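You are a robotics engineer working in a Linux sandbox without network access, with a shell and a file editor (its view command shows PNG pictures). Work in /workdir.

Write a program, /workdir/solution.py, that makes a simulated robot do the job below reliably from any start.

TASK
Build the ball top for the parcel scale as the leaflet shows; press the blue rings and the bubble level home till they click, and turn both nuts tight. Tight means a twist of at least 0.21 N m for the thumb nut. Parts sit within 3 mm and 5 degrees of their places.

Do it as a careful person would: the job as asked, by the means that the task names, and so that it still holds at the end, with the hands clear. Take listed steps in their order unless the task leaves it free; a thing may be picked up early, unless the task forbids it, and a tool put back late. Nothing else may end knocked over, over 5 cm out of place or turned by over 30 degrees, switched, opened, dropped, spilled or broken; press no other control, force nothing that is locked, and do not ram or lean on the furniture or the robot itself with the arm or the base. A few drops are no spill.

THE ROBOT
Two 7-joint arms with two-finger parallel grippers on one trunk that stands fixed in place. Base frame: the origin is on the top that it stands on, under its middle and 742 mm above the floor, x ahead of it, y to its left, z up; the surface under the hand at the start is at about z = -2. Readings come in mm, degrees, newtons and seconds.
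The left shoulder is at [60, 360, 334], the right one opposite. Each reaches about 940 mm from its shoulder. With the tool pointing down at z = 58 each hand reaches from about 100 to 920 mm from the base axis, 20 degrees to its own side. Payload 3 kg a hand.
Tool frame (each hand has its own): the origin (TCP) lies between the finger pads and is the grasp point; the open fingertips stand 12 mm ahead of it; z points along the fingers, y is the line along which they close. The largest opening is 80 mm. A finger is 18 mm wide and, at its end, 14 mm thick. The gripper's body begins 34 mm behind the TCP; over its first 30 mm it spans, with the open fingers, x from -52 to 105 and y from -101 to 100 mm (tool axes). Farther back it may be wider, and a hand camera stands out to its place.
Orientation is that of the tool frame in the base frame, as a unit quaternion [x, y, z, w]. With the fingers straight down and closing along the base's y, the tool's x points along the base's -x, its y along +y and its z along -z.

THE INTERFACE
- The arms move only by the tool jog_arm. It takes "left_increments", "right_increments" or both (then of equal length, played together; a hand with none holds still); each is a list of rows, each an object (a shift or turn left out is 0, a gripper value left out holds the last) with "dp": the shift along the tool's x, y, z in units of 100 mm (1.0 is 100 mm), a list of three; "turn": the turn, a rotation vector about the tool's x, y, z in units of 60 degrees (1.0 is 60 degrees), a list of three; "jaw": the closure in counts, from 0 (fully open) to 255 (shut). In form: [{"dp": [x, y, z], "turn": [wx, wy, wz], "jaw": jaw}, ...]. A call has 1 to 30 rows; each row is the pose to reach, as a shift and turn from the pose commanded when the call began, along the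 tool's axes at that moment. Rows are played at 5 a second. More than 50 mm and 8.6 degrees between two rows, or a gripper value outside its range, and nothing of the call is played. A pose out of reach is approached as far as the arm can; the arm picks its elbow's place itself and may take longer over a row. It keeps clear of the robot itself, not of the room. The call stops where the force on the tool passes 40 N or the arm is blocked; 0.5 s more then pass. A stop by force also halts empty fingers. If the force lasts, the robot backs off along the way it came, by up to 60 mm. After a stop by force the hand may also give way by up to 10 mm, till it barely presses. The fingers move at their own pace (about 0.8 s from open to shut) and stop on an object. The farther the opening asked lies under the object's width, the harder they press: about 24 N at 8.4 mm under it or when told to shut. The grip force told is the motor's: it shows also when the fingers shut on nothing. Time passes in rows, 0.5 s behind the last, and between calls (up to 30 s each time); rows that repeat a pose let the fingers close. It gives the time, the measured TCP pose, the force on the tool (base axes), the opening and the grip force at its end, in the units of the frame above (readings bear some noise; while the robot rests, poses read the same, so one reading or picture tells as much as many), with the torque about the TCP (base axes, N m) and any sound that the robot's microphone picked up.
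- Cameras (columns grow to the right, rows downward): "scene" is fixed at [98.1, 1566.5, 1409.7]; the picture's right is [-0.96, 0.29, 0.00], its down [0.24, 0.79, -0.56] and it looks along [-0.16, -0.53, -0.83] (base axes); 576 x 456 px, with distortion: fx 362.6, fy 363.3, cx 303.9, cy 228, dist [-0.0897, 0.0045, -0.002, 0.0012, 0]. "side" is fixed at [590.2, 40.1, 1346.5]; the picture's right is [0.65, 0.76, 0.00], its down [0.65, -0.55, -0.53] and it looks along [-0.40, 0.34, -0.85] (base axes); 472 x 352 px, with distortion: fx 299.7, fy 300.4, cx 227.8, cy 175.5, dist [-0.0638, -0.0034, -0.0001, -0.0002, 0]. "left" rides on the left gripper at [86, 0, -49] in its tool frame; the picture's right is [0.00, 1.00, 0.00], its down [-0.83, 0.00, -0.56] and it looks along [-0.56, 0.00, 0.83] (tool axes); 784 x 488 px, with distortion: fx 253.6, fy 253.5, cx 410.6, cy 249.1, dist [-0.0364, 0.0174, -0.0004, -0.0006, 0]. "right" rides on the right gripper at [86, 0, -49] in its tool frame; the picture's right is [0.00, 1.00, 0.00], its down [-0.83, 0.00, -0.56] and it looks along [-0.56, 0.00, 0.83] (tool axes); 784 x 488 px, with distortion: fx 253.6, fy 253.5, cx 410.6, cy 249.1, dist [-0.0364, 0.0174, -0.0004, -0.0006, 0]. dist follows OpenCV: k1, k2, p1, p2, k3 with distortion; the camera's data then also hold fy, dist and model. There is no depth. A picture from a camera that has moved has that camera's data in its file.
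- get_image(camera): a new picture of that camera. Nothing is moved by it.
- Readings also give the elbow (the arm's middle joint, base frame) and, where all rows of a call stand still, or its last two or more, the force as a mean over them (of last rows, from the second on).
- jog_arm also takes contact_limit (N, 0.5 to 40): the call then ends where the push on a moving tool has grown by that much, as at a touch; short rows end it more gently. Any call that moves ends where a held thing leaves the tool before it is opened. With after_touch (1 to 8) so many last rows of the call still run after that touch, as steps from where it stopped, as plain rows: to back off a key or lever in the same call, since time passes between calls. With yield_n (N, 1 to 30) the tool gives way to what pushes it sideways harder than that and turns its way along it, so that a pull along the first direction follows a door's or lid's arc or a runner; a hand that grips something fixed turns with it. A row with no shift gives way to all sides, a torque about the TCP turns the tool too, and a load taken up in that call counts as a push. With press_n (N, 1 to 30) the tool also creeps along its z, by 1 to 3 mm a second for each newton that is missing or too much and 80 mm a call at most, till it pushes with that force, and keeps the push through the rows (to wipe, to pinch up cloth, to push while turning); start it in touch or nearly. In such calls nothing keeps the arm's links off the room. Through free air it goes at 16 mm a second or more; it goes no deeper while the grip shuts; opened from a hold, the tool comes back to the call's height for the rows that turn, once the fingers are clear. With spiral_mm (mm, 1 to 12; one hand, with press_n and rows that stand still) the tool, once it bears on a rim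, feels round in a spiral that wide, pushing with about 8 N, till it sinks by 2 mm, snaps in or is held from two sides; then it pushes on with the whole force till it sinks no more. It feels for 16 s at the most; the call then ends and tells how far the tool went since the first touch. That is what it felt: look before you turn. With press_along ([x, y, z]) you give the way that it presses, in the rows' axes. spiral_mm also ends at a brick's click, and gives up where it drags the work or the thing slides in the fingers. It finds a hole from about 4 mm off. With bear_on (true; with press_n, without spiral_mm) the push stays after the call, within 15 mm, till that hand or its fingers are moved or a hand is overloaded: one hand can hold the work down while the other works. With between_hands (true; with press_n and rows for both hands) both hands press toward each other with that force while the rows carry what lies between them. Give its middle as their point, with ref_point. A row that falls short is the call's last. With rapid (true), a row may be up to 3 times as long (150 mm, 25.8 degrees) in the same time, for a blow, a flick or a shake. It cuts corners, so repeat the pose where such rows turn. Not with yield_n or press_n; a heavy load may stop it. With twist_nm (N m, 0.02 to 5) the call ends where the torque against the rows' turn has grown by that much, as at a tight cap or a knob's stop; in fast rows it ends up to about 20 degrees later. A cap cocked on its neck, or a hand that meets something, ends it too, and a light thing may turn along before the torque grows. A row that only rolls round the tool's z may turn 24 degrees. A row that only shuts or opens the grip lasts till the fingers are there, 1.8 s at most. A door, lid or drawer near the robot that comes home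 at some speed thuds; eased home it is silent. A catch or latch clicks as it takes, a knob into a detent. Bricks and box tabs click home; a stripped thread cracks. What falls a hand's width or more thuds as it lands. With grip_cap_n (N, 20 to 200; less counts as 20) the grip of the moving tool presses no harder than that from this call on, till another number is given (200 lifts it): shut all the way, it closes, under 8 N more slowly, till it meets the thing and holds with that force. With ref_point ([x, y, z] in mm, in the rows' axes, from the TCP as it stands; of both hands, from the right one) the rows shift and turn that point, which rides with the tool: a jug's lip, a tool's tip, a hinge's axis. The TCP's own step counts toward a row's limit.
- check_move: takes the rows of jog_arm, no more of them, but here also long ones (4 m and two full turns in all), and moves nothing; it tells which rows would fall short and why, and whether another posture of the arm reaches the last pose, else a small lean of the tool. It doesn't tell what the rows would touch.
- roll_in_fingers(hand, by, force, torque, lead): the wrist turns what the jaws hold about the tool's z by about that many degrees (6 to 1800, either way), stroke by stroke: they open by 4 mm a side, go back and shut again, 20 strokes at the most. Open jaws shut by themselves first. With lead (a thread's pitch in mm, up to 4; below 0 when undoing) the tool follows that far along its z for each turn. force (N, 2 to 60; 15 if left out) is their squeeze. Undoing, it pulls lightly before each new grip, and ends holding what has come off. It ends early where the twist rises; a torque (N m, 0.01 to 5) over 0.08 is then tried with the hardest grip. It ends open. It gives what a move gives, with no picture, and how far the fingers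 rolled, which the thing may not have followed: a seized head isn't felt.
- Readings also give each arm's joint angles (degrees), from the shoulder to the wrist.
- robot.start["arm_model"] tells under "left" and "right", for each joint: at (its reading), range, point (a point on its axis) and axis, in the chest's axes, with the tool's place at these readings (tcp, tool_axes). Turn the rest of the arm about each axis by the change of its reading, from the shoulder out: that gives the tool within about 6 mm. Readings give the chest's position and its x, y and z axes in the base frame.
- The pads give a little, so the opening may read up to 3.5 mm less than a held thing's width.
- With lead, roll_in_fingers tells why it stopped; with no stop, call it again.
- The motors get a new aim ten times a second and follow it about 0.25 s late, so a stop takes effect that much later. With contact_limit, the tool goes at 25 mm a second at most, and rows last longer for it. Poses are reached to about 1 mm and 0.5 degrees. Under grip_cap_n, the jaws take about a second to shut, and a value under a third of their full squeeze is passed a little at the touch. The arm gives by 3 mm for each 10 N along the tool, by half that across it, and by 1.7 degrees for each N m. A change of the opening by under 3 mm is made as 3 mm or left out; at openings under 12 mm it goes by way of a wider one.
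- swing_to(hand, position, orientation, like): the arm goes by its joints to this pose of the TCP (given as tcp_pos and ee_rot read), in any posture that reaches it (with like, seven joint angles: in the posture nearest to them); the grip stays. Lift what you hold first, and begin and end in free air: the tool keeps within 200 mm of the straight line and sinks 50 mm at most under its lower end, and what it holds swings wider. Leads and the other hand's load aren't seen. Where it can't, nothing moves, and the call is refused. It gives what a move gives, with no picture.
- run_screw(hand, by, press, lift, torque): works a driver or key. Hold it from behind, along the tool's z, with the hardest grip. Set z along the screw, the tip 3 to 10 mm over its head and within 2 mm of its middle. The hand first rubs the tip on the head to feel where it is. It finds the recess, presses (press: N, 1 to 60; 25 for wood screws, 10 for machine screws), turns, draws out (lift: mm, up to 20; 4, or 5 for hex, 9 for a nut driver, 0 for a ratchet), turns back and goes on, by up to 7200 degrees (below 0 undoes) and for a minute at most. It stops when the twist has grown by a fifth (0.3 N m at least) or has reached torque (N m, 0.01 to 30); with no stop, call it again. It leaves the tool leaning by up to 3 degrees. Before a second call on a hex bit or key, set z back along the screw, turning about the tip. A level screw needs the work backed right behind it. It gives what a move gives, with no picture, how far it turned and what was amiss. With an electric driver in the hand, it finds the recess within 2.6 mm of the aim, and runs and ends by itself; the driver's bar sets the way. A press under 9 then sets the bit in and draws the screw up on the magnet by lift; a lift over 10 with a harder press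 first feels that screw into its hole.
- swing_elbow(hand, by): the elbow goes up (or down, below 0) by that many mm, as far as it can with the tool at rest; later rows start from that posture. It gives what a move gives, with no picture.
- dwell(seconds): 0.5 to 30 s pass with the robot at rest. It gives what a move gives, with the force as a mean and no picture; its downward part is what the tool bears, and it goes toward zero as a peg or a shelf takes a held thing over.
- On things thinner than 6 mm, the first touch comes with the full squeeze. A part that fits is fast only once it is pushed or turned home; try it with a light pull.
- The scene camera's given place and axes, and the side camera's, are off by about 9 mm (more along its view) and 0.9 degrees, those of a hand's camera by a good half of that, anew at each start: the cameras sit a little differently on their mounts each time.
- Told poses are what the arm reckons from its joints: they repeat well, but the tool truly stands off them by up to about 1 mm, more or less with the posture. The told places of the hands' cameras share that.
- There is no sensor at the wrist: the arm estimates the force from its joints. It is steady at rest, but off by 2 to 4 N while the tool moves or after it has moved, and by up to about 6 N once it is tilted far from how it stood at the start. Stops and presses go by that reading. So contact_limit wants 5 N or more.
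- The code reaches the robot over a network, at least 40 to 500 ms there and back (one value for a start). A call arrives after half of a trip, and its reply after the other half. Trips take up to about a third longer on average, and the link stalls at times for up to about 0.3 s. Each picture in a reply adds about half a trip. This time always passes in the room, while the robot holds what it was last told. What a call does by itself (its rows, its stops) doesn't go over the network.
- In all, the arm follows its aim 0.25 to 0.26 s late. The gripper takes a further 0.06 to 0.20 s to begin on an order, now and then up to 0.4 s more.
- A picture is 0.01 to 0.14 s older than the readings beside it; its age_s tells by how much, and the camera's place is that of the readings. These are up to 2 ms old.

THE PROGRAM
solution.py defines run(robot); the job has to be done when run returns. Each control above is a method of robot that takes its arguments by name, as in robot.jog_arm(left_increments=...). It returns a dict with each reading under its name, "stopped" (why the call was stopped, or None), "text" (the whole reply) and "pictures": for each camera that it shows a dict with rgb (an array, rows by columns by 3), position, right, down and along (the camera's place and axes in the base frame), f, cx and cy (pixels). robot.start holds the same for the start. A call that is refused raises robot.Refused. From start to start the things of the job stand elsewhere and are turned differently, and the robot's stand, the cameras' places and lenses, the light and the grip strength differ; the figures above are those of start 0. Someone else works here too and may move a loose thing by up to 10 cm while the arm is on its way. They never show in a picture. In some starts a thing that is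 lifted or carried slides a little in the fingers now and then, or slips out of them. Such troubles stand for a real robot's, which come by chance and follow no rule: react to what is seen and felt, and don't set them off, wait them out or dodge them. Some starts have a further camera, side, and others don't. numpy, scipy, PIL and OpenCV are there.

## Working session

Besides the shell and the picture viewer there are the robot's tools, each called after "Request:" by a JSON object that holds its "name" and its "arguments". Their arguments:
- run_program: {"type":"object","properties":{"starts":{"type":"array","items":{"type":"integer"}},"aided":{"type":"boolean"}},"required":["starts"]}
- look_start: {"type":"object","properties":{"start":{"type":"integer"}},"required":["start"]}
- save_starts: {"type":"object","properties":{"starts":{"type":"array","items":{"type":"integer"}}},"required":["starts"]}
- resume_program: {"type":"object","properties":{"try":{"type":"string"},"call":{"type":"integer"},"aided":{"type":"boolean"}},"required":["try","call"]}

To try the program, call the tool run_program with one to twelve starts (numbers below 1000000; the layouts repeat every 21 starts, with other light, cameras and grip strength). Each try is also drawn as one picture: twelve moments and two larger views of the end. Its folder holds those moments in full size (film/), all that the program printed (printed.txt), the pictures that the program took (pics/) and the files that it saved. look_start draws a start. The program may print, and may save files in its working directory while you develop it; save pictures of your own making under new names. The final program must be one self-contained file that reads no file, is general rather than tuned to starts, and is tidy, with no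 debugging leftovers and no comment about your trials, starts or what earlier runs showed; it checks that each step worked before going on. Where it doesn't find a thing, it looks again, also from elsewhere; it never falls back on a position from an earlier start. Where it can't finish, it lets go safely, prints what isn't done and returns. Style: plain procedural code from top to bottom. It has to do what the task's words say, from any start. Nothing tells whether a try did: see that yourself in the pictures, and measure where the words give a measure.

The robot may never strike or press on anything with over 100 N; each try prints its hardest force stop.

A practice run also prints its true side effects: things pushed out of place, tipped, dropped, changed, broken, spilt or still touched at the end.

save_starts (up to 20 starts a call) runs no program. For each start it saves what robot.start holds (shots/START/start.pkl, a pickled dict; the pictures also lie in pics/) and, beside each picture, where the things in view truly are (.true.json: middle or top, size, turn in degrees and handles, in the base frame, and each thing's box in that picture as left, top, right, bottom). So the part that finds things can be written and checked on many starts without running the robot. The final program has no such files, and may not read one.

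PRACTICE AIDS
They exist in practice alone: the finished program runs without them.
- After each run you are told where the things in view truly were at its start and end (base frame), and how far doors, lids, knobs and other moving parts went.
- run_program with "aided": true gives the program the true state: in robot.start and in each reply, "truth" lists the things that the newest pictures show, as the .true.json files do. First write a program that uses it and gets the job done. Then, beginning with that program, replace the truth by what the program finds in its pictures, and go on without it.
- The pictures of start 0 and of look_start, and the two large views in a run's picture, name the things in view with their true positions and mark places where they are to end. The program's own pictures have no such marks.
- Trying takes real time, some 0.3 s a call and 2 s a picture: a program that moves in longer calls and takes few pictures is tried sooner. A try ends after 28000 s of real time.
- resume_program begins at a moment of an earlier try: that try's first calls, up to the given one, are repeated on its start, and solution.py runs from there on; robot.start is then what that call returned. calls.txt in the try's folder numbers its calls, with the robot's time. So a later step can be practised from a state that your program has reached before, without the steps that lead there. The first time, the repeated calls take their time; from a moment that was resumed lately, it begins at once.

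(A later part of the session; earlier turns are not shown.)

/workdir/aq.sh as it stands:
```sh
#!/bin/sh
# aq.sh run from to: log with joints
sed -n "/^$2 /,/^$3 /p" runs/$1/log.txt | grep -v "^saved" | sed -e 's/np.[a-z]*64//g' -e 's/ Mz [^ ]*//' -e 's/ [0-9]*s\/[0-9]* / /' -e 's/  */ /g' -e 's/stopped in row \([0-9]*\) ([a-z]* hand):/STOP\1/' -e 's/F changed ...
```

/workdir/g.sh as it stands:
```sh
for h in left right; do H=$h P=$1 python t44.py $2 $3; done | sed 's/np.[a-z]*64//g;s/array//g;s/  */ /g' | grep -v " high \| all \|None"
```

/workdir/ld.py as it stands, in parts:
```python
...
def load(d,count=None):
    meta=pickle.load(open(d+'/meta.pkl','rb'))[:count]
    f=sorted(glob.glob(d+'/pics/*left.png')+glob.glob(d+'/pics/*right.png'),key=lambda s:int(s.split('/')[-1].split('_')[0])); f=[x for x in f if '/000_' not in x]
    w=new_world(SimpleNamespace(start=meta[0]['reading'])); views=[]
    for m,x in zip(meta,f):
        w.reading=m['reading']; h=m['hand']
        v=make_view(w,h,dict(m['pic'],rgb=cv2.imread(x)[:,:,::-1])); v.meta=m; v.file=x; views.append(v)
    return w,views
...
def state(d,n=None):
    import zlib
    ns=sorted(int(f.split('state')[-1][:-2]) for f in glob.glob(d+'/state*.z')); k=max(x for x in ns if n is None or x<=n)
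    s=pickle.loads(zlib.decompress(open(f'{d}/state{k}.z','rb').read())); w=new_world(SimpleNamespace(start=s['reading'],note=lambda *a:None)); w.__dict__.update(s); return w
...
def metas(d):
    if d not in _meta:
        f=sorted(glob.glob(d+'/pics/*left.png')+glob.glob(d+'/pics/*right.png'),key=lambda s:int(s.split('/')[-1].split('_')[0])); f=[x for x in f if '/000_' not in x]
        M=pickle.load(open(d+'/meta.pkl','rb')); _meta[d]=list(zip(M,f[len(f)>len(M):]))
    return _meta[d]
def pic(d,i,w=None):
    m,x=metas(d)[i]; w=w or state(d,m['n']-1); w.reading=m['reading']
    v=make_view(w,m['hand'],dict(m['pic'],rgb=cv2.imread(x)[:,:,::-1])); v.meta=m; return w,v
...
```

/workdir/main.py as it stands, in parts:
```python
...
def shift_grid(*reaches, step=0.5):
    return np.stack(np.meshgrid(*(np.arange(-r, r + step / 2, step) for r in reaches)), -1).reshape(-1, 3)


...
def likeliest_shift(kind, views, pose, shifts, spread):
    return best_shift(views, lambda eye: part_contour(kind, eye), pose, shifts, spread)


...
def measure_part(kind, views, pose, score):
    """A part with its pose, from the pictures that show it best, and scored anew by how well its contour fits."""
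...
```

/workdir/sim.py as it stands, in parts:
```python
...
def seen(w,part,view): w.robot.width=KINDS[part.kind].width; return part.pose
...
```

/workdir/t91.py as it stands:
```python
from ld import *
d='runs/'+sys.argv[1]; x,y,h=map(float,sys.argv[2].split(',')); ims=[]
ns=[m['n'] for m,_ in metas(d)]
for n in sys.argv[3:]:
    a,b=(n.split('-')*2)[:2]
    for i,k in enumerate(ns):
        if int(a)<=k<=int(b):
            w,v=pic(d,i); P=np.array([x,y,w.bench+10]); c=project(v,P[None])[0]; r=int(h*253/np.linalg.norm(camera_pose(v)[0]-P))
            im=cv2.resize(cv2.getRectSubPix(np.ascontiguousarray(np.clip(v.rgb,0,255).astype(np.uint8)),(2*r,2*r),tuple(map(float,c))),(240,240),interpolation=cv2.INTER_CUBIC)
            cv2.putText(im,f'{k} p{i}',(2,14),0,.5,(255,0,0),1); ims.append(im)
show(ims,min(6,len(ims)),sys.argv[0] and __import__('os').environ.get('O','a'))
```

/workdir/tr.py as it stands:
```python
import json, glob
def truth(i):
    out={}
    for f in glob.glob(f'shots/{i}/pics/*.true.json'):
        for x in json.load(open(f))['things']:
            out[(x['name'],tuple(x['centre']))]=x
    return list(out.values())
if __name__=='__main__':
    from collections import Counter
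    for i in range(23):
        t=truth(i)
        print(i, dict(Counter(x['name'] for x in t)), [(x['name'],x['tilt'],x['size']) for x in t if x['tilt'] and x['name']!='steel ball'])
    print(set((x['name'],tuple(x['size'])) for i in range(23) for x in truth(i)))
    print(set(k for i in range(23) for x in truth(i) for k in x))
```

```bash
cd /workdir && grep -n "spotted\|looked\|STEP\|FAILED\|seen again\|check" runs/051_start16/log.txt | sed -e 's/np.[a-z]*64//g' -e 's/  */ /g' -e 's/\.0\b//g' | awk -F: '$1>330 && $1<680' | cut -c1-260 | grep -v "spotted cup\|spotted fallen"; python - <<'E'
import pickle
M=pickle.load(open('runs/051_start16/meta.pkl','rb')); last=None
for m in M[:150]:
    t=[(t['centre']) for t in m['truth'] if 'steel' in t['name'] and abs(t['centre'][0]-465)<25 and t['centre'][1]>280]
    if t and t!=last: print(m['n'],t); last=t
E
```

```text
372: spotted stray ball -8 [(386, 88, 1), (389, 69, 1), (401, 66, 0.9), (399, 93, 0.86), (568, 56, 0.85)] [('stray ball', [386, 88, -8, 0, 0], 1), ('stray ball', [389, 69, -8, 0, 0], 1), ('stray ball', [401, 66, -8, 0, 0], 0.9), ('stray ball', [399, 93, -8, 0,
373: looked about 5 [] [('cup', 458, 327, -8, 0.58)]
374:STEP cup (80, -52) [457.9 327.1 -7.8] left 16.1 True 50 pitch 0 [ 0 0 38 0 0] 0 [(5), (5)] [ 0. 0. 80.]
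378: seen again cup 0.55 0.42 [-0.9 0.5 -0. ]
380:FAILED
395: spotted stray ball -8 [(598, 498, 0.47), (554, 68, 0.44)] []
396: spotted stray ball 22 [(245, 180, 0.72), (271, 180, 0.69), (290, 180, 0.6), (309, 180, 0.45), (251, 198, 0.3)] [('stray ball', [245, 180, 22, 0, 0], 0.72), ('stray ball', [271, 180, 22, 0, 0], 0.69), ('stray ball', [290, 180, 22, 0, 0], 0.6)]
397: looked about 5 [] [('cup', 458, 327, -8, 0.58), ('stray ball', 245, 180, 22, 0.72)]
398:STEP Fcup (80, -52) [394.3 81.1 -8.5] left 19.6 False 50 pitch -24 [ 0 0 20 0 180] 0 [(4), (4)] [ 0. 0. 80.]
402: seen again fallen cup 0.65 0.53 [-0.7 0.1 0.3 -1.4 -0. ]
413:STEP cup (80, -52) [380.2 73.8 -8.4] left 3.9 True 50 pitch 0 [ 0 0 38 0 90] 0 [(5), (5)] [ 0. 0. 80.]
417: seen again cup 0.85 0.7 [-1.3 -2.7 0. ]
445: check cup (80, -52) 1.02
447:STEP Sball (-80, 20) [245.2 180.1 21.6] left -7.6 False 38 pitch 0 [ 0 0 16 0 202] 0 [(4), (5)] [ 0. 0. 80.]
474: spotted stray ball 22 [(264, 287, 0.5)] [('stray ball', [264, 287, 22, 0, 0], 0.5)]
475: looked about 5 [] [('cup', 458, 327, -8, 0.58), ('stray ball', 264, 287, 22, 0.5)]
476:STEP Sball (-80, 20) [263.8 287. 21.6] left -2.5 False 38 pitch -12 [ 0 0 17 0 40] 0 [(4), (5)] [ 0. 0. 80.]
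510: looked about 5 ['ball'] [('cup', 458, 327, -8, 0.58)]
523: spotted stray ball -8 [(568, 56, 0.85), (72, 40, 0.54), (590, 503, 0.46), (548, 60, 0.39), (72, 59, 0.35)] [('stray ball', [568, 56, -8, 0, 0], 0.85), ('stray ball', [72, 40, -8, 0, 0], 0.54)]
524: looked about 5 [] [('cup', 458, 327, -8, 0.58)]
525: check ball (-80, 20) 0
526:STEP ball (-80, 20) [315. 102.8 -6.8] left 2.8 True 37 pitch 0 [ 0 0 18 0 270] 0 [(5), (5)] [ 0. 0. 80.]
530: seen again ball 0.98 0.48 [ 0. -0.5 0. ]
554: check ball (-80, 20) 0.21
555:FAILED
568: spotted ball -8 [(498, 206, 0.98), (309, 54, 0.97), (437, 538, 0.96), (75, 497, 0.57), (431, 181, 0.53), (428, 155, 0.47), (437, 212, 0.44), (426, 135, 0.43)] [('ball', [503, 205, -6, 0, 0], 0.8), ('ball', [311, 52, -6, 0, 0], 0.88), ('ball', [438, 538, -
569: spotted stray ball -8 [(590, 504, 0.48), (72, 42, 0.47), (72, 59, 0.32)] []
570: looked about 5 ['ball'] [('cup', 458, 327, -8, 0.58)]
571: check ball (-80, 20) 1.65
573:STEP ball (80, 20) [310.7 52.2 -6.1] left 0.7 True 37 pitch 0 [ 0 0 18 0 30] 0 [(5), (5)] [ 0. 0. 80.]
577: seen again ball 0.98 0.24 [-1. -3. 0.]
601: check ball (80, 20) 1.39
603:STEP ball (0, -8) [437.8 538.2 -6.3] left 5.7 True 37 pitch 12 [ 0 0 19 0 -2] 0 [(3), (5)] [ 0. 0. 80.]
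610: seen again ball 0.98 0.67 [2.5 3. 0. ]
636: check ball (0, -8) 1.03
638:STEP ball (-80, -52) [503.4 205.3 -6.4] left 10.4 True 37 pitch -12 [ 0 0 19 0 17] 0 [(2), (4)] [ 0. 0. 80.]
642: seen again ball 0.98 0.61 [-2. -1.5 0. ]
671: check ball (-80, -52) 1.32
673:STEP Sball (80, -52) [567.9 55.9 -7.7] left 34.4 False 80 pitch 24 [ 4 -19 18 0 264] 0 [(2), (3)] [-30. 2. 160.]
9 [[465.0, 324.0, 11.0]]
```

```bash
cd /workdir && python t91.py 051_start16 465,324,90 40-50 290-300 500-520
```

```text
Traceback (most recent call last):
  File "/workdir/t91.py", line 8, in <module>
    w,v=pic(d,i); P=np.array([x,y,w.bench+10]); c=project(v,P[None])[0]; r=int(h*253/np.linalg.norm(camera_pose(v)[0]-P))
        ~~~^^^^^
  File "/workdir/ld.py", line 67, in pic
    m,x=metas(d)[i]; w=w or state(d,m['n']-1); w.reading=m['reading']
                            ~~~~~^^^^^^^^^^^^
  File "/workdir/ld.py", line 58, in state
    ns=sorted(int(f.split('state')[-1][:-2]) for f in glob.glob(d+'/state*.z')); k=max(x for x in ns if n is None or x<=n)
                                                                                   ~~~^^^^^^^^^^^^^^^^^^^^^^^^^^^^^^^^^^^^
ValueError: max() iterable argument is empty
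```

View /workdir/v/a.png

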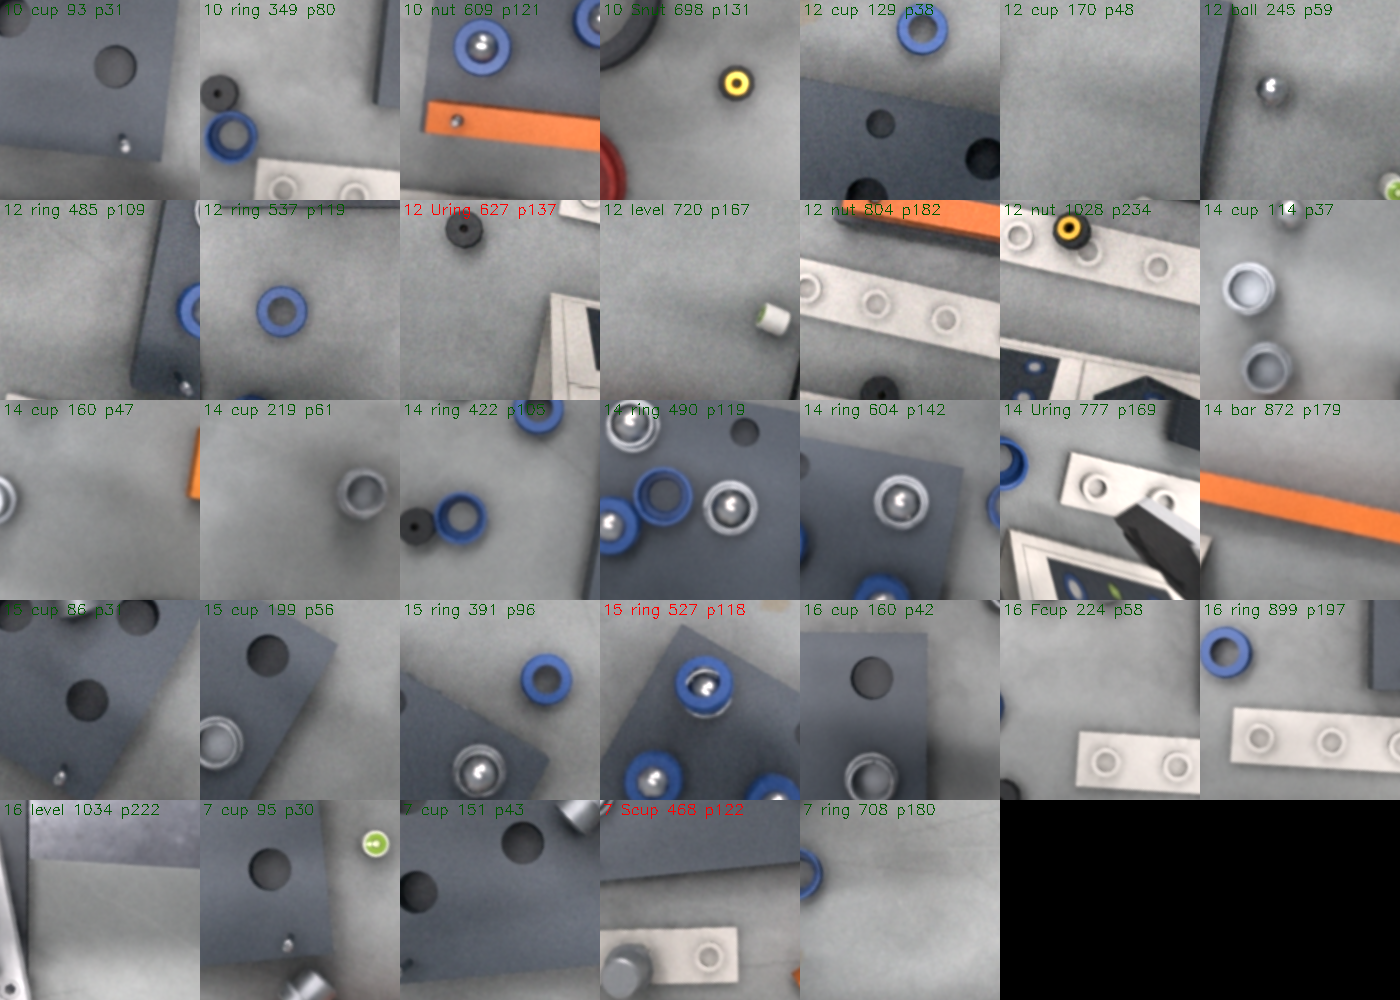

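```bash
cd /workdir && sed -n '447,463p' runs/051_start16/log.txt | cut -c1-170; echo; sh aq.sh 051_start16 1165 1203 230 | grep -v " pic"; grep -h "looked" runs/04[0-9]*/log.txt runs/05*/log.txt | grep -o "('[a-z ]*', [-0-9., ]*)" | sed 's/\.0,/,/g' | awk -F, '$5+0<0.7' | sort | uniq -c | grep -v "1400\|stray" | awk '{$1=""; printf "%s",$0}' | cut -c1-3000
```

```text
STEP Sball (-80, 20) [245.2 180.1  21.6] left -7.6 False 38.0 pitch 0 [  0   0  16   0 202] 0 [np.int64(4), np.int64(5)] [ 0.  0. 80.]
331 652s/756 jog_a l [276.7 218.6 108.1] F [-1  0  0] Mz 0.01 op 37.4 q [  96   18  -75  154 -139  -28   14] 
332 653s/758 swing l [245.6 180.4 117.3] F [ 0  1 -1] Mz 0.12 op 37.4 q [ 113   17  -80  154 -142  -28   22] dq 1
333 pic 82 left
334 655s/760 jog_a l [245.6 180.4  72.2] F [-1  0  1] Mz 0.15 op 37.4 q [  91   20  -59  156 -128  -22    6] 
335 656s/760 jog_a l [244.8 180.3  65. ] F [0 1 2] Mz 0.12 op 37.4 q [  86   20  -55  156 -125  -20    2] 
336 659s/762 jog_a l conta=6 [245.1 179.6  36.8] F [0 1 1] Mz 0.2 op 37.4 q [  68   20  -39  158 -113  -14  -14] 
337 660s/763 jog_a l [245.1 179.5  36.9] F [0 1 1] Mz 0.2 op 0.0 q [  68   20  -39  158 -113  -14  -14] 
338 662s/764 jog_a l [245.1 179.5  36.8] F [0 1 1] Mz 0.2 op 37.8 q [  68   20  -39  158 -113  -14  -14] 
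339 664s/765 jog_a l [244.6 180.3 117.5] F [0 0 0] Mz -0.01 op 37.8 q [ 113   16  -80  154 -143  -28   22] 
340 669s/768 swing l [405.3  48.6  90.4] F [1 0 1] Mz 0.05 op 37.8 q [ 41  14   1 144   0  22 -48] dq 1
341 671s/769 jog_a l [405.   48.8  25.2] F [1 0 1] Mz 0.1 op 37.8 q [ 41  25   1 142  -1  13 -47] 
342 673s/770 jog_a l conta=6 [404.6  48.7   5. ] F [1 0 1] Mz 0.23 op 37.8 q [ 41  28   1 141  -2  11 -47] 
343 675s/771 jog_a l [404.6  48.7   5.1] F [1 0 1] Mz 0.24 op 10.1 q [ 41  28   1 141  -2  11 -47] 
344 677s/772 jog_a l [404.6  48.2  90.8] F [0 0 0] Mz -0.04 op 10.1 q [ 40  14   2 144  -1  22 -47] 
345 679s/773 jog_a l [404.6  48.1  90.4] F [0 0 0] Mz -0.04 op 79.6 q [ 40  14   2 144  -1  22 -47] 
346 681s/774 swing l [435.   21.4 204.9] F [ 1  0 -2] Mz 0.07 op 79.6 q [ 42  14   0 117   0  71   0] dq 1

1165 l twist=0.294 [400.4 387.6 65.8] F [0 1 2] op 27.7 q [6 6 -9 166 7 9 46] STOP4 the torque grew by the amount asked; cp is now the measured one
1166 l [400.4 387.6 65.7] F [0 0 0] op 38.2 q [6 6 -9 166 7 9 46] 
 stroke 300 True -0.24
1167 l [400.3 388.1 65.5] F [0 0 1] op 38.2 q [16 6 -17 165 13 9 92] 
1168 l [400.3 388. 65.6] F [0 -1 1] op 27.7 q [16 6 -17 165 13 9 92] 
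1169 l twist=0.357 [400.3 387.7 65.6] F [1 0 1] op 28.1 q [15 6 -16 165 12 9 89] STOP3 the torque grew by the amount asked; cp is now the measured one
1170 l [400.3 387.7 65.5] F [0 0 1] op 37.8 q [15 6 -16 165 12 9 90] 
 stroke 30 True -0.1
1171 l [400.3 387.7 65.5] F [0 0 1] op 37.8 q [15 6 -16 165 12 9 90] 
1172 l [399.3 387.8 126.4] F [1 -1 -1] op 37.8 q [14 -9 -21 167 -9 22 105] 
 platter 0.73 [0.3 0. 0.1 -0.4]
 check nut (-90, 70) 0.69
STEP nut (90, 70) [142.3 277.3 -7.5] right 43.4 False 41.0 pitch -33 [-10 0 21 0 125] 0 [(3), (4)] [80. 0. 80.]
1174 swing l [273.2 377.4 672.8] F [1 0 0] op 37.8 q [-4 -45 0 105 0 120 0] dq 0
1175 r [274.4 -360.2 672.2] F [0 0 0] op 41.3 q [0 -45 0 105 0 120 0] 
1176 swing r [502.9 -4.2 433.4] F [0 0 0] op 41.3 q [18 -2 19 106 6 71 -37] dq 2
1177 swing r [227.5 269.5 93.1] F [1 -1 0] op 41.3 q [32 43 41 117 11 13 -74] dq 2
 seen again nut 0.09 0.31 [1.7 -1.1 -0.]
1179 r [227.5 269.5 93.3] F [1 -1 0] op 41.3 q [32 43 41 117 11 13 -74] 
1180 r [227.5 269.5 93.3] F [1 -1 0] op 41.3 q [32 43 41 117 11 13 -74] 
FAILED
1181 swing r [504.9 -7.6 431.6] F [0 0 0] op 41.3 q [16 -2 20 107 6 71 -37] dq 0
1182 swing r [273.3 -360.4 672.7] F [1 -1 -1] op 41.3 q [0 -45 0 105 0 120 0] dq 0
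1183 l [273.5 377.6 672.5] F [0 0 0] op 79.6 q [-4 -45 0 105 0 120 0] 
1184 swing l [225.1 193.3 249.2] F [2 0 0] op 79.6 q [47 -49 -2 171 -1 68 -179] dq 2
1186 swing l [200.6 175.7 249.2] F [2 0 -1] op 79.6 q [59 -50 -6 172 -6 68 -182] dq 1
1188 swing l [244.1 218.1 249.2] F [0 -2 0] op 79.6 q [39 -50 -2 172 0 68 -173] dq 2
 platter 0.86 [0.3 0.5 1.1 0.1]
 spotted ring -7 [(122.0, 216.0, 0.87)] [('ring', [120.0, 216.0, -7.0, -0.0, -0.0], 1.15)]
 spotted nut -7 [(155.0, 428.0, 0.32)] []
 spotted fallen nut -7 [(-114.0, 133.0, 1.0), (-114.0, 150.0, 1.0), (-115.0, 416.0, 1.0), (-116.0, 165.0, 0.9), (-57.0, 139.0, 0.9)] [('fallen nut', [-121.0, 132.0, -7.0, -1.0, 0.0], 0.45), ('fallen nut', [-118.0, 158.0, -7.0, 0.0
 spotted fallen nut 23 [(327.0, 416.0, 1.0), (340.0, 417.0, 1.0), (370.0, 417.0, 0.79), (297.0, 418.0, 0.47)] [('fallen nut', [342.0, 408.0, 23.0, 121.0, 0.0], 0.6), ('fallen nut', [342.0, 408.0, 23.0, 122.0, 0.0], 0.59), ('fallen
 spotted stray nut -7 [(-116.0, 139.0, 0.86), (-116.0, 412.0, 0.86), (-116.0, 161.0, 0.69), (-116.0, 118.0, 0.64), (-57.0, 137.0, 0.63)] [('stray nut', [-116.0, 139.0, -7.0, 0.0, 0.0], 0.86), ('stray nut', [-116.0, 412.0, -7.0, 0.
 looked about 3 [] [('cup', 458.0, 327.0, -8.0, 0.58)]
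STEP Snut (90, 70) [-115.9 139. -6.5] left 14.1 False 42.0 pitch 0 [0 0 16 0 250] 0 [(5), (5)] [0. 0. 80.]
1190 l [244. 217.9 249.2] F [0 -2 0] op 41.3 q [39 -50 -2 172 0 68 -173] 
STEP Snut (90, 70) [-115.9 139. -6.5] left 14.2 False 42.0 pitch 0 [0 0 16 0 280] 0 [(5), (5)] [0. 0. 80.]
1191 l [244. 217.9 249.2] F [0 -2 0] op 41.3 q [39 -50 -2 172 0 68 -173] 
STEP Snut (90, 70) [-115.9 139. -6.5] left 14.3 False 42.0 pitch 0 [0 0 16 0 310] 0 [(5), (5)] [0. 0. 80.]
1192 l [244. 217.9 249.2] F [0 -2 0] op 41.3 q [39 -50 -2 172 0 68 -173] 
1193 swing l [-120.6 131.1 515.3] F [2 1 3] op 41.3 q [78 -75 24 145 35 85 8] dq 17
1194 swing l [-220. 155.7 393.1] F [0 0 1] op 41.3 q [86 -58 44 143 33 84 24] dq 1
1195 swing l [-115.8 138.9 248.9] F [-1 1 1] op 41.3 q [79 -66 53 167 49 74 40] dq 1
1196 swing l [-115.9 138.7 88.9] F [0 0 2] op 41.3 q [62 -49 93 169 83 49 26] dq 3
1198 l [-116.6 138.9 48.4] F [1 0 3] op 41.3 q [51 -48 107 166 93 46 20] 
1199 l [-114.8 139.2 40.8] F [1 0 2] op 41.3 q [49 -48 109 165 95 46 19] 
1200 l conta=6 [-115.4 139.1 9.2] F [0 0 1] op 41.3 q [43 -53 118 162 103 46 15] 
1201 l [-115.5 139.2 9.2] F [0 0 1] op 0.0 q [43 -53 118 162 103 46 15] 
1202 l [-115.5 139.2 9.2] F [0 0 1] op 41.7 q [43 -53 118 162 103 46 15] 
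1203 l [-115.4 139.4 89.3] F [1 -2 0] op 41.7 q [62 -47 92 169 82 48 26] 
 ('ball', -156, -1, -6, 0.65) ('ball', 249, 332, -1, 0.66) ('ball', 250, 332, -1, 0.66) ('ball', 284, -99, -6, 0.69) ('ball', 332, 225, -3, 0.63) ('ball', 394, 739, -4, 0.66) ('ball', 396, 521, -6, 0.6) ('ball', 428, 733, -6, 0.66) ('ball', 429, 734, -7, 0.64) ('ball', 429, 734, -7, 0.68) ('ball', 433, -62, -6, 0.63) ('ball', 472, 201, -2, 0.66) ('ball', 472, 202, -2, 0.67) ('ball', 472, 368, -1, 0.63) ('ball', 485, 166, 9, 0.62) ('ball', 486, 164, 7, 0.68) ('ball', 487, 166, 3, 0.6) ('ball', 493, 306, -2, 0.62) ('ball', 493, 306, -2, 0.63) ('ball', 564, 473, -4, 0.68) ('ball', 566, 354, -6, 0.55) ('ball', 577, -172, -3, 0.68) ('ball', 581, 571, -3, 0.68) ('ball', 595, 474, -5, 0.53) ('ball', 599, 481, -6, 0.51) ('cup', 161, 76, -6, 0.55) ('cup', 196, 512, -2, 0.67) ('cup', 202, 477, -3, 0.69) ('cup', 208, 681, -7, 0.69) ('cup', 383, 255, 28, 0.62) ('cup', 453, 333, -8, 0.63) ('cup', 458, -0, -6, 0.53) ('cup', 458, 327, -8, 0.58) ('fallen bar', 526, 483, 11, 0.54) ('level', 542, -28, -5, 0.52) ('level', 607, 266, -5, 0.51) ('nut', 142, 277, -8, 0.67) ('upturned cup', 456, 151, -5, 0.55)
```

```bash
cd /workdir && sed -i 's/w,v=pic(d,i); P/w,v=pic(d,i,state(d,max(k-1,80))); P/' t91.py && O=b python t91.py 051_start16 142,277,70 1178-1189 && O=c python t91.py 051_start15 405,402,60 528-533 562-568; sh aq.sh 051_start15 556 604 200 | grep -v " pic\|swing\|spotted"; python - <<'E'
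import cv2,numpy as np
a,b=[cv2.imread(f'/workdir/v/{x}.png') for x in 'bc']
cv2.imwrite('/workdir/v/a.png',np.hstack([a[:240],b[:240]]))
E
```

```text
556 l conta=6 [406.7 401.6 57.7] F [1 -1 0] op 24.6 q [-7 8 0 164 1 7 -118] STOP4 touch
557 l [406.7 401.7 57.3] F [2 0 3] op 25.0 q [-6 9 0 164 0 7 -118] 
558 l [407.5 401.8 56.6] F [2 -1 7] op 25.0 q [-6 9 0 164 0 7 -118] 
559 l [407.5 401.8 56.3] F [2 0 11] op 25.0 q [-6 9 -1 164 0 7 -117] 
560 l [407.2 401.8 55.3] F [0 0 15] op 25.0 q [-5 9 -2 164 -1 7 -116] 
561 l [407.2 402. 55.] F [-1 0 20] op 25.0 q [-5 9 -2 164 -1 7 -116] 
562 l [407.3 402.1 54.8] F [-2 -1 26] op 25.3 q [-4 9 -2 164 -1 7 -116] 
563 l [407.5 403.9 53.2] F [-3 4 25] op 25.9 q [-4 10 -3 164 -1 7 -116] 
564 l [407.9 404. 52.5] F [-3 5 28] op 25.6 q [-4 10 -3 163 -2 7 -116] 
565 l [408.1 404.1 52.3] F [-4 5 31] op 25.9 q [-4 10 -3 163 -2 7 -116] 
566 l [408.2 404.2 52.2] F [-3 4 36] op 25.9 q [-4 10 -3 163 -2 6 -116] 
 fingertips False [1.9 2.4 2.8]
567 l [405.9 401.4 99.2] F [0 -1 0] op 24.6 q [-6 -2 0 165 -1 16 -117] 
STEP Sring (-80, 20) [406.3 401.8 36.9] left 10.8 False 54.0 pitch 0 [0 0 16 0 250] 0 [(3), (5)] [0. 0. 80.]
568 l [406.2 401.5 99.1] F [0 -1 0] op 53.8 q [-6 -2 0 165 -1 16 -117] 
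571 l [406.1 402.2 59.4] F [-1 0 2] op 53.8 q [-6 8 0 164 0 8 -117] 
572 l [406.5 401.6 52.4] F [0 0 0] op 53.8 q [-6 10 0 164 0 7 -116] 
573 l conta=6 [406.4 401.5 52.4] F [0 0 0] op 53.8 q [-6 10 0 164 0 7 -116] 
574 l [409.7 401.1 56.7] F [4 -2 10] op 10.2 q [-7 9 0 164 0 7 -117] 
575 l [405.9 401.5 132.2] F [1 -1 -1] op 9.9 q [-6 -9 0 166 0 24 -116] 
577 l [441.4 695.3 29.2] F [0 -1 1] op 9.9 q [-42 28 0 134 0 18 -102] 
578 l conta=6 [441.3 694.8 12.3] F [0 -1 2] op 9.6 q [-42 31 0 133 0 16 -102] STOP9 touch
579 l [441.3 694.8 12.2] F [0 0 2] op 19.5 q [-42 31 0 133 0 16 -102] 
580 l [440.9 695.4 93.5] F [0 0 -1] op 19.5 q [-42 18 0 136 0 26 -101] 
581 l [441.1 695.5 93.3] F [0 0 -1] op 79.4 q [-42 18 0 136 0 26 -102] 
 platter 0.86 [-0.3 0.1 -0.1 -0.1]
 looked about 5 [] [('stray ring', 585.0, 437.0, 23.0, 0.57)]
STEP Sring (80, -52) [584.7 437. 22.8] left -11.8 False 54.0 pitch 0 [0 0 16 0 80] 0 [(5), (5)] [0. 0. 80.]
592 l [454.2 662.1 227.5] F [0 -1 0] op 53.4 q [-39 0 1 135 5 46 69] 
595 l [584.5 436.7 89.6] F [0 -1 1] op 53.4 q [-8 21 0 131 0 28 72] 
596 l [584.9 437.4 82.1] F [0 -1 2] op 53.4 q [-8 22 0 131 0 27 71] 
597 l conta=6 [585.2 437.4 38.3] F [0 0 1] op 53.4 q [-8 29 0 130 0 22 71] 
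598 l [588.3 436. 42.3] F [4 -3 6] op 5.8 q [-8 28 0 130 0 22 71] 
599 l [588.2 436. 42.2] F [0 0 0] op 54.1 q [-8 28 0 130 0 22 71] 
600 l [584.7 437.5 118.7] F [0 0 0] op 54.1 q [-8 17 -1 132 0 31 71] 
FAILED
601 l [584.7 437.6 118.4] F [0 0 -1] op 80.0 q [-8 17 -1 132 0 31 71] 
```

View /workdir/v/a.png

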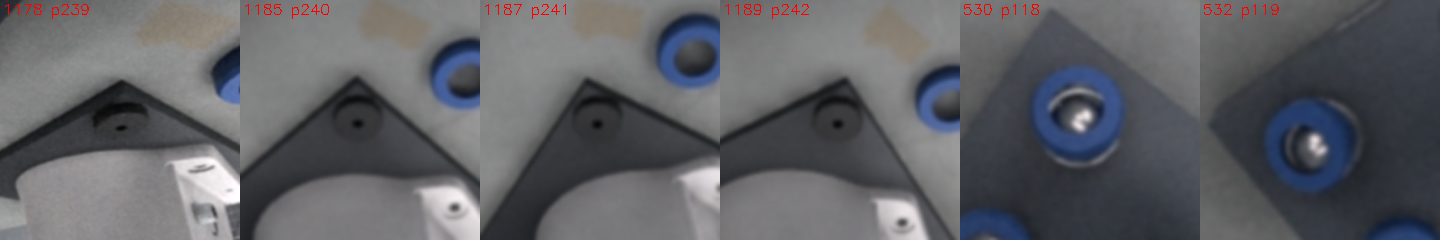

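```bash
cd /workdir && f(){ sh aq.sh $1 $2 $3 210 | grep -v " pic\|spotted\|platter"| sed 's/ q \[[^]]*\]//'; echo; }; f 051_start12 878 892;  f 051_start12 906 914; f 051_start14 543 550; f 051_start14 566 574; f 051_start7 168 175; f 051_start7 188 192; f 051_start7 250 255;  f 051_start7 333 341; f 051_start7 366 376
```

```text
878 l [477.2 652.9 69.4] F [-1 -2 1] op 27.4 
879 l twist=0.294 [477.5 653.2 69.1] F [2 1 2] op 27.5 STOP12 the torque grew by the amount asked; cp is now the measured one
880 l [477.1 652.3 69.4] F [2 -2 1] op 38.4 
 stroke 300 True -0.45
881 l [476.8 652.4 68.9] F [2 0 -2] op 38.4 
882 l [477.2 652.5 69.5] F [4 1 0] op 27.5 
883 l twist=0.357 [477.1 652.6 69.5] F [0 -2 1] op 27.5 STOP3 the torque grew by the amount asked; cp is now the measured one
884 l [477. 652.6 69.4] F [0 -1 1] op 38.6 
 stroke 30 True -0.23
885 l [477.1 652.6 69.4] F [0 -1 1] op 38.6 
886 l [477.1 653. 131.3] F [1 2 0] op 38.6 
 check nut (-90, 70) 0.78
STEP nut (90, 70) [587.9 476.3 -3.5] left 21.9 False 41.0 pitch -12 [-4 0 20 -1 350] 0 [(2), (3)] [0. 0. 80.]
888 l [477.2 652.9 130.9] F [1 2 0] op 41.4 
889 swing l [543.4 565.5 112.9] F [2 2 0] op 41.4 dq 0
890 swing l [584.2 477.4 96.1] F [1 1 2] op 41.4 dq 0
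 seen again nut 0.53 0.43 [0.9 -0.3 0.]
892 l [584.1 477.6 96.1] F [1 1 2] op 41.4 

906 swing l [563.3 442.4 234.6] F [3 0 1] op 80.0 dq 2
907 swing l [583.5 441.7 230.9] F [0 -1 0] op 80.0 dq 4
 looked about 5 [] [('ring', -400.0, 1400.0, 0.0, 0.0)]
STEP nut (90, 70) [588. 476. -3.6] left 34.1 False 41.0 pitch -12 [-4 0 21 1 348] 0 [(2), (3)] [0. 0. 80.]
909 l [583.4 441.8 231.1] F [0 -1 0] op 41.0 
910 swing l [586.5 469.6 176.6] F [0 0 -1] op 41.0 dq 1
911 swing l [586. 481.3 130.6] F [3 0 1] op 41.0 dq 2
912 swing l [585. 476.9 97.] F [1 0 2] op 41.0 dq 1
 seen again nut 0.51 0.44 [0.6 0.1 0.]
914 l [584.2 476.9 96.7] F [1 -1 1] op 41.0 

543 r [330.6 204.9 48.4] F [-3 -11 23] op 38.0 heard: snap
544 r [330.6 204.8 48.3] F [1 -2 0] op 47.8 
545 r [330.1 204. 99.3] F [1 -1 0] op 47.8 
STEP ring (-80, -52) [330.7 -18.5 -0.4] right 4.4 True 52.0 pitch 0 [0 0 16 0 120] 0 [(4), (5)] [0. 0. 80.]
547 r [330.2 204.1 99.1] F [1 0 0] op 51.9 
548 swing r [330.6 -18.9 95.] F [1 1 -1] op 51.9 dq 2
 seen again ring 0.41 0.38 [4.4 -6. 0.]
550 r [330.6 -18.5 94.8] F [1 1 -1] op 51.9 

566 swing r [424.1 167.7 289.6] F [1 0 1] op 51.9 dq 1
567 swing r [204.4 274.7 99.6] F [0 0 -1] op 51.9 dq 2
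 seen again ring 0.84 0.9 [-0.3 0.3 -0.]
569 r [204.1 274.8 55.9] F [0 0 1] op 51.9 
570 r [204.1 275.3 48.9] F [0 1 1] op 51.9 
571 r conta=6 [204.3 275.5 19.3] F [0 -1 0] op 51.9 
572 r [204.3 277.6 24.8] F [-2 0 9] op 0.0 
573 r [204.6 277.4 25.2] F [-1 -1 -1] op 52.1 
574 r [204.4 275.2 99.] F [1 -2 0] op 52.1 

168 swing r [165.5 218.8 112.8] F [1 0 0] op 49.3 dq 1
 seen again cup 0.82 0.75 [0. 0.8 0.1]
170 r [164.8 219.7 53.] F [-1 1 0] op 49.3 
171 r [164.5 219.6 44.2] F [0 -1 0] op 49.3 
172 r conta=6 [165.2 219.5 33.7] F [-1 -1 1] op 49.3 
173 r [165.2 219.5 33.8] F [-1 -1 1] op 0.0 
174 r [165.1 219.5 33.7] F [-1 0 1] op 50.0 
175 r [164.7 219.2 112.9] F [0 1 0] op 50.0 

 looked about 5 [] [('cup', 161.0, 76.0, -6.0, 0.55), ('stray ball', -84.0, -34.0, -6.0, 0.68)]
STEP cup (80, 20) [161.3 76.4 -5.7] left 4.7 True 50.0 pitch 12 [0 0 39 0 260] 0 [(5), (5)] [0. 0. 80.]
189 l [220.1 216.7 202.4] F [0 -2 0] op 50.0 
190 swing l [161.4 76.6 113.3] F [2 0 0] op 50.0 dq 2
 seen again cup 0.48 0.3 [2.8 -2.6 -0.]
192 l [161.4 76.6 113.3] F [2 0 0] op 50.0 

250 swing l [326.1 212. 203.] F [0 0 0] op 79.8 dq 1
 looked about 5 [] [('upturned cup', 456.0, 151.0, -5.0, 0.55), ('cup', 458.0, -0.0, -6.0, 0.53)]
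STEP cup (0, -8) [457.8 -0.2 -5.7] left 0.2 True 50.0 pitch 0 [0 0 38 0 330] 0 [(5), (5)] [0. 0. 80.]
252 l [326.2 211.9 202.9] F [0 0 0] op 49.7 
253 swing l [457.8 -0.5 111.7] F [0 0 1] op 49.7 dq 1
 seen again cup 0.37 0.22 [3.4 -7.1 0.]
255 l [457.7 -0.4 111.7] F [0 0 1] op 49.7 

333 swing l [475.1 247.9 89.3] F [1 -1 0] op 79.8 dq 0
334 swing l [443.5 252.1 93.9] F [1 -1 0] op 79.8 dq 0
 seen again fallen cup 0.52 0.38 [-0.7 0.3 -0.1 0.3 -0.]
336 l [442.8 252.4 59.4] F [-1 -1 0] op 79.8 
337 l [442.2 252.2 51.9] F [0 -1 1] op 79.8 
338 l conta=6 [442.2 252.3 13.6] F [0 -2 0] op 79.8 
339 l [442.2 252.1 13.6] F [0 -2 0] op 56.3 
340 l [442.2 252.1 13.6] F [0 -1 0] op 80.1 
341 l [442. 252.6 93.4] F [0 0 -1] op 80.1 

366 swing l [438.8 240. 138.9] F [0 0 -1] op 80.1 dq 5
367 swing l [441.4 243.5 123.9] F [1 -1 0] op 80.1 dq 4
368 swing l [444.3 248.4 108.8] F [0 -1 0] op 80.1 dq 3
369 swing l [446.6 253.3 93.9] F [1 -1 1] op 80.1 dq 0
 seen again fallen cup 0.62 0.54 [0.1 -0.1 0.1 -0. -0.]
371 l [446.5 253.2 58.9] F [1 -2 0] op 80.1 
372 l [446.6 253.3 52.7] F [1 -1 0] op 80.1 
373 l conta=6 [447.2 252.8 13.7] F [2 0 0] op 80.1 
374 l [447.2 252.7 13.6] F [2 0 -1] op 56.0 
375 l [447.2 252.7 13.6] F [2 0 -1] op 80.1 
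376 l [446.3 253.3 93.7] F [1 -1 -1] op 80.1 
```

```bash
cd /workdir && cat > t94.py <<'E'
from ld import *
import re
for d in sorted(glob.glob('runs/05[01]*')):
    L=open(d+'/log.txt').read().split('\n'); ids=[]; seen=set()
    for l in L:
        if ' pic ' in l: ids.append(int(l.split()[2]))
        if 'spotted ring' in l:
            use=ids[-5:]; w=None
            for k,x,y,z in re.findall(r"\('([a-z ]*ring)', \[([-\d.]+), ([-\d.]+), ([-\d.]+)",l):
                key=(round(float(x)/10),round(float(y)/10))
                if key in seen: continue
                seen.add(key)
                T=[t for i in use for t in metas(d)[i][0]['truth'] if 'ring' in t['name'] and np.hypot(t['centre'][0]-float(x),t['centre'][1]-float(y))<10]
                if w is None: w=state(d,metas(d)[use[0]][0]['n']); V=[pic(d,i,w)[1] for i in use]
                s=[measure_part(sh,V,np.array([float(x),float(y),float(z),0,0]),1).score for sh in ('ring','upturned ring')]
                print(d[5:],use[0],key,T[0]['tilt'] if T else '?',np.round(s,2),round(s[0]-s[1],2))
E
python t94.py | sort -k9 -n | awk '{print $NF,$0}' | sort -n | cut -d' ' -f2- | head -32
```

```text
051_start12 127 (44, 75) ? [0.84 1.11] -0.27
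051_start10 80 (43, 7) 180 [0.91 1.14] -0.23
051_start7 188 (17, 14) 180 [0.97 1.17] -0.2
051_start14 150 (17, 13) 180 [0.93 1.08] -0.15
051_start14 119 (32, 16) 180 [0.88 0.98] -0.1
051_start12 109 (33, 29) ? [0.98 1.07] -0.09
051_start14 105 (33, -2) ? [0.97 1.06] -0.09
051_start7 180 (12, 4) 180 [1.03 1.05] -0.02
051_start12 119 (24, 31) 0 [1.13 1.14] -0.01
051_start14 136 (22, 29) 0 [1.15 1.14] 0.01
051_start14 142 (31, 38) 180 [1.1  1.07] 0.02
051_start10 103 (11, 22) 0 [1.15 1.12] 0.03
051_start12 119 (32, 29) ? [1.07 1.04] 0.04
050_start2 90 (28, 29) 0 [1.04 0.91] 0.13
050_start11 101 (48, 44) ? [0.88 0.73] 0.15
050_start1 99 (28, 36) 0 [1.15 0.98] 0.16
050_start11 107 (33, 33) 0 [1.12 0.96] 0.16
050_start4 123 (19, 19) ? [1.09 0.93] 0.16
051_start10 80 (20, 13) 0 [1.02 0.85] 0.16
051_start14 105 (25, 4) 0 [1.16 1.  ] 0.16
050_start11 121 (51, 64) ? [1.08 0.91] 0.17
050_start3 74 (25, -1) 0 [1.13 0.97] 0.17
051_start14 105 (22, -3) 0 [1.17 1.  ] 0.17
051_start15 96 (42, 59) 0 [1.18 1.01] 0.17
050_start1 99 (20, 30) ? [1.12 0.94] 0.18
050_start3 97 (30, -1) 0 [1.12 0.94] 0.18
051_start12 109 (23, 33) 0 [1.03 0.85] 0.18
051_start16 197 (26, 2) 0 [1.05 0.86] 0.18
051_start16 197 (39, 7) 0 [1.18 1.  ] 0.18
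050_start13 334 (12, -15) 0 [1.19 0.99] 0.19
050_start3 74 (33, -1) 0 [1.13 0.94] 0.19
051_start14 105 (16, 4) 0 [1.16 0.97] 0.19
```

```bash
cd /workdir && cat > t95.py <<'E'
from ld import *
import re
out=[]
for d in sorted(glob.glob('runs/05[01]*')):
    L=open(d+'/log.txt').read().split('\n'); w=None
    for l in L:
        if ' pic ' in l: i=int(l.split()[2])
        if l.startswith('STEP'): p=np.array(l[l.index('[')+1:l.index(']')].split(),float); pitch=l.split('pitch ')[1].split()[0]
        if 'seen again' in l and 'ring' in l:
            w=w or state(d); v=pic(d,i,w)[1]; pose=np.append(p,[0,0])
            T=[t for t in v.meta['truth'] if 'ring' in t['name'] and np.hypot(*(t['centre'][:2]-p[:2]))<10]
            s=[likeliest_shift(sh,[v],pose,shift_grid(7,7,0),3)[1] for sh in ('ring','upturned ring')]
            out.append((round(s[0]-s[1],2),d[5:],i,T[0]['tilt'] if T else '?',pitch,np.round(s,2).tolist()))
for o in sorted(out)[:22]: print(*o)
E
python t95.py
```

```text
-0.37 051_start7 193 180 0 [0.48, 0.84]
-0.34 051_start12 136 ? 0 [0.46, 0.8]
-0.34 051_start14 155 180 0 [0.48, 0.82]
-0.34 051_start14 163 ? 0 [0.5, 0.83]
-0.32 051_start14 147 180 0 [0.47, 0.79]
-0.3 051_start10 97 ? 0 [0.46, 0.77]
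-0.29 051_start14 168 180 0 [0.5, 0.79]
-0.28 051_start14 129 180 0 [0.38, 0.65]
-0.26 051_start14 169 180 0 [0.62, 0.88]
-0.26 051_start7 185 180 0 [0.41, 0.67]
-0.23 051_start14 124 180 0 [0.45, 0.68]
-0.21 051_start12 124 ? 12 [0.63, 0.84]
0.21 051_start10 98 ? 0 [0.86, 0.65]
0.24 050_start11 116 0 -12 [0.88, 0.64]
0.24 051_start15 113 0 -12 [0.84, 0.6]
0.26 050_start4 114 0 0 [0.88, 0.61]
0.26 051_start12 118 0 -12 [0.85, 0.59]
0.27 050_start2 76 0 0 [0.88, 0.62]
0.27 050_start2 148 0 -12 [0.87, 0.6]
0.27 050_start3 73 0 -12 [0.88, 0.61]
0.28 050_start4 136 0 -12 [0.9, 0.62]
0.28 051_start14 125 0 0 [0.87, 0.59]
```

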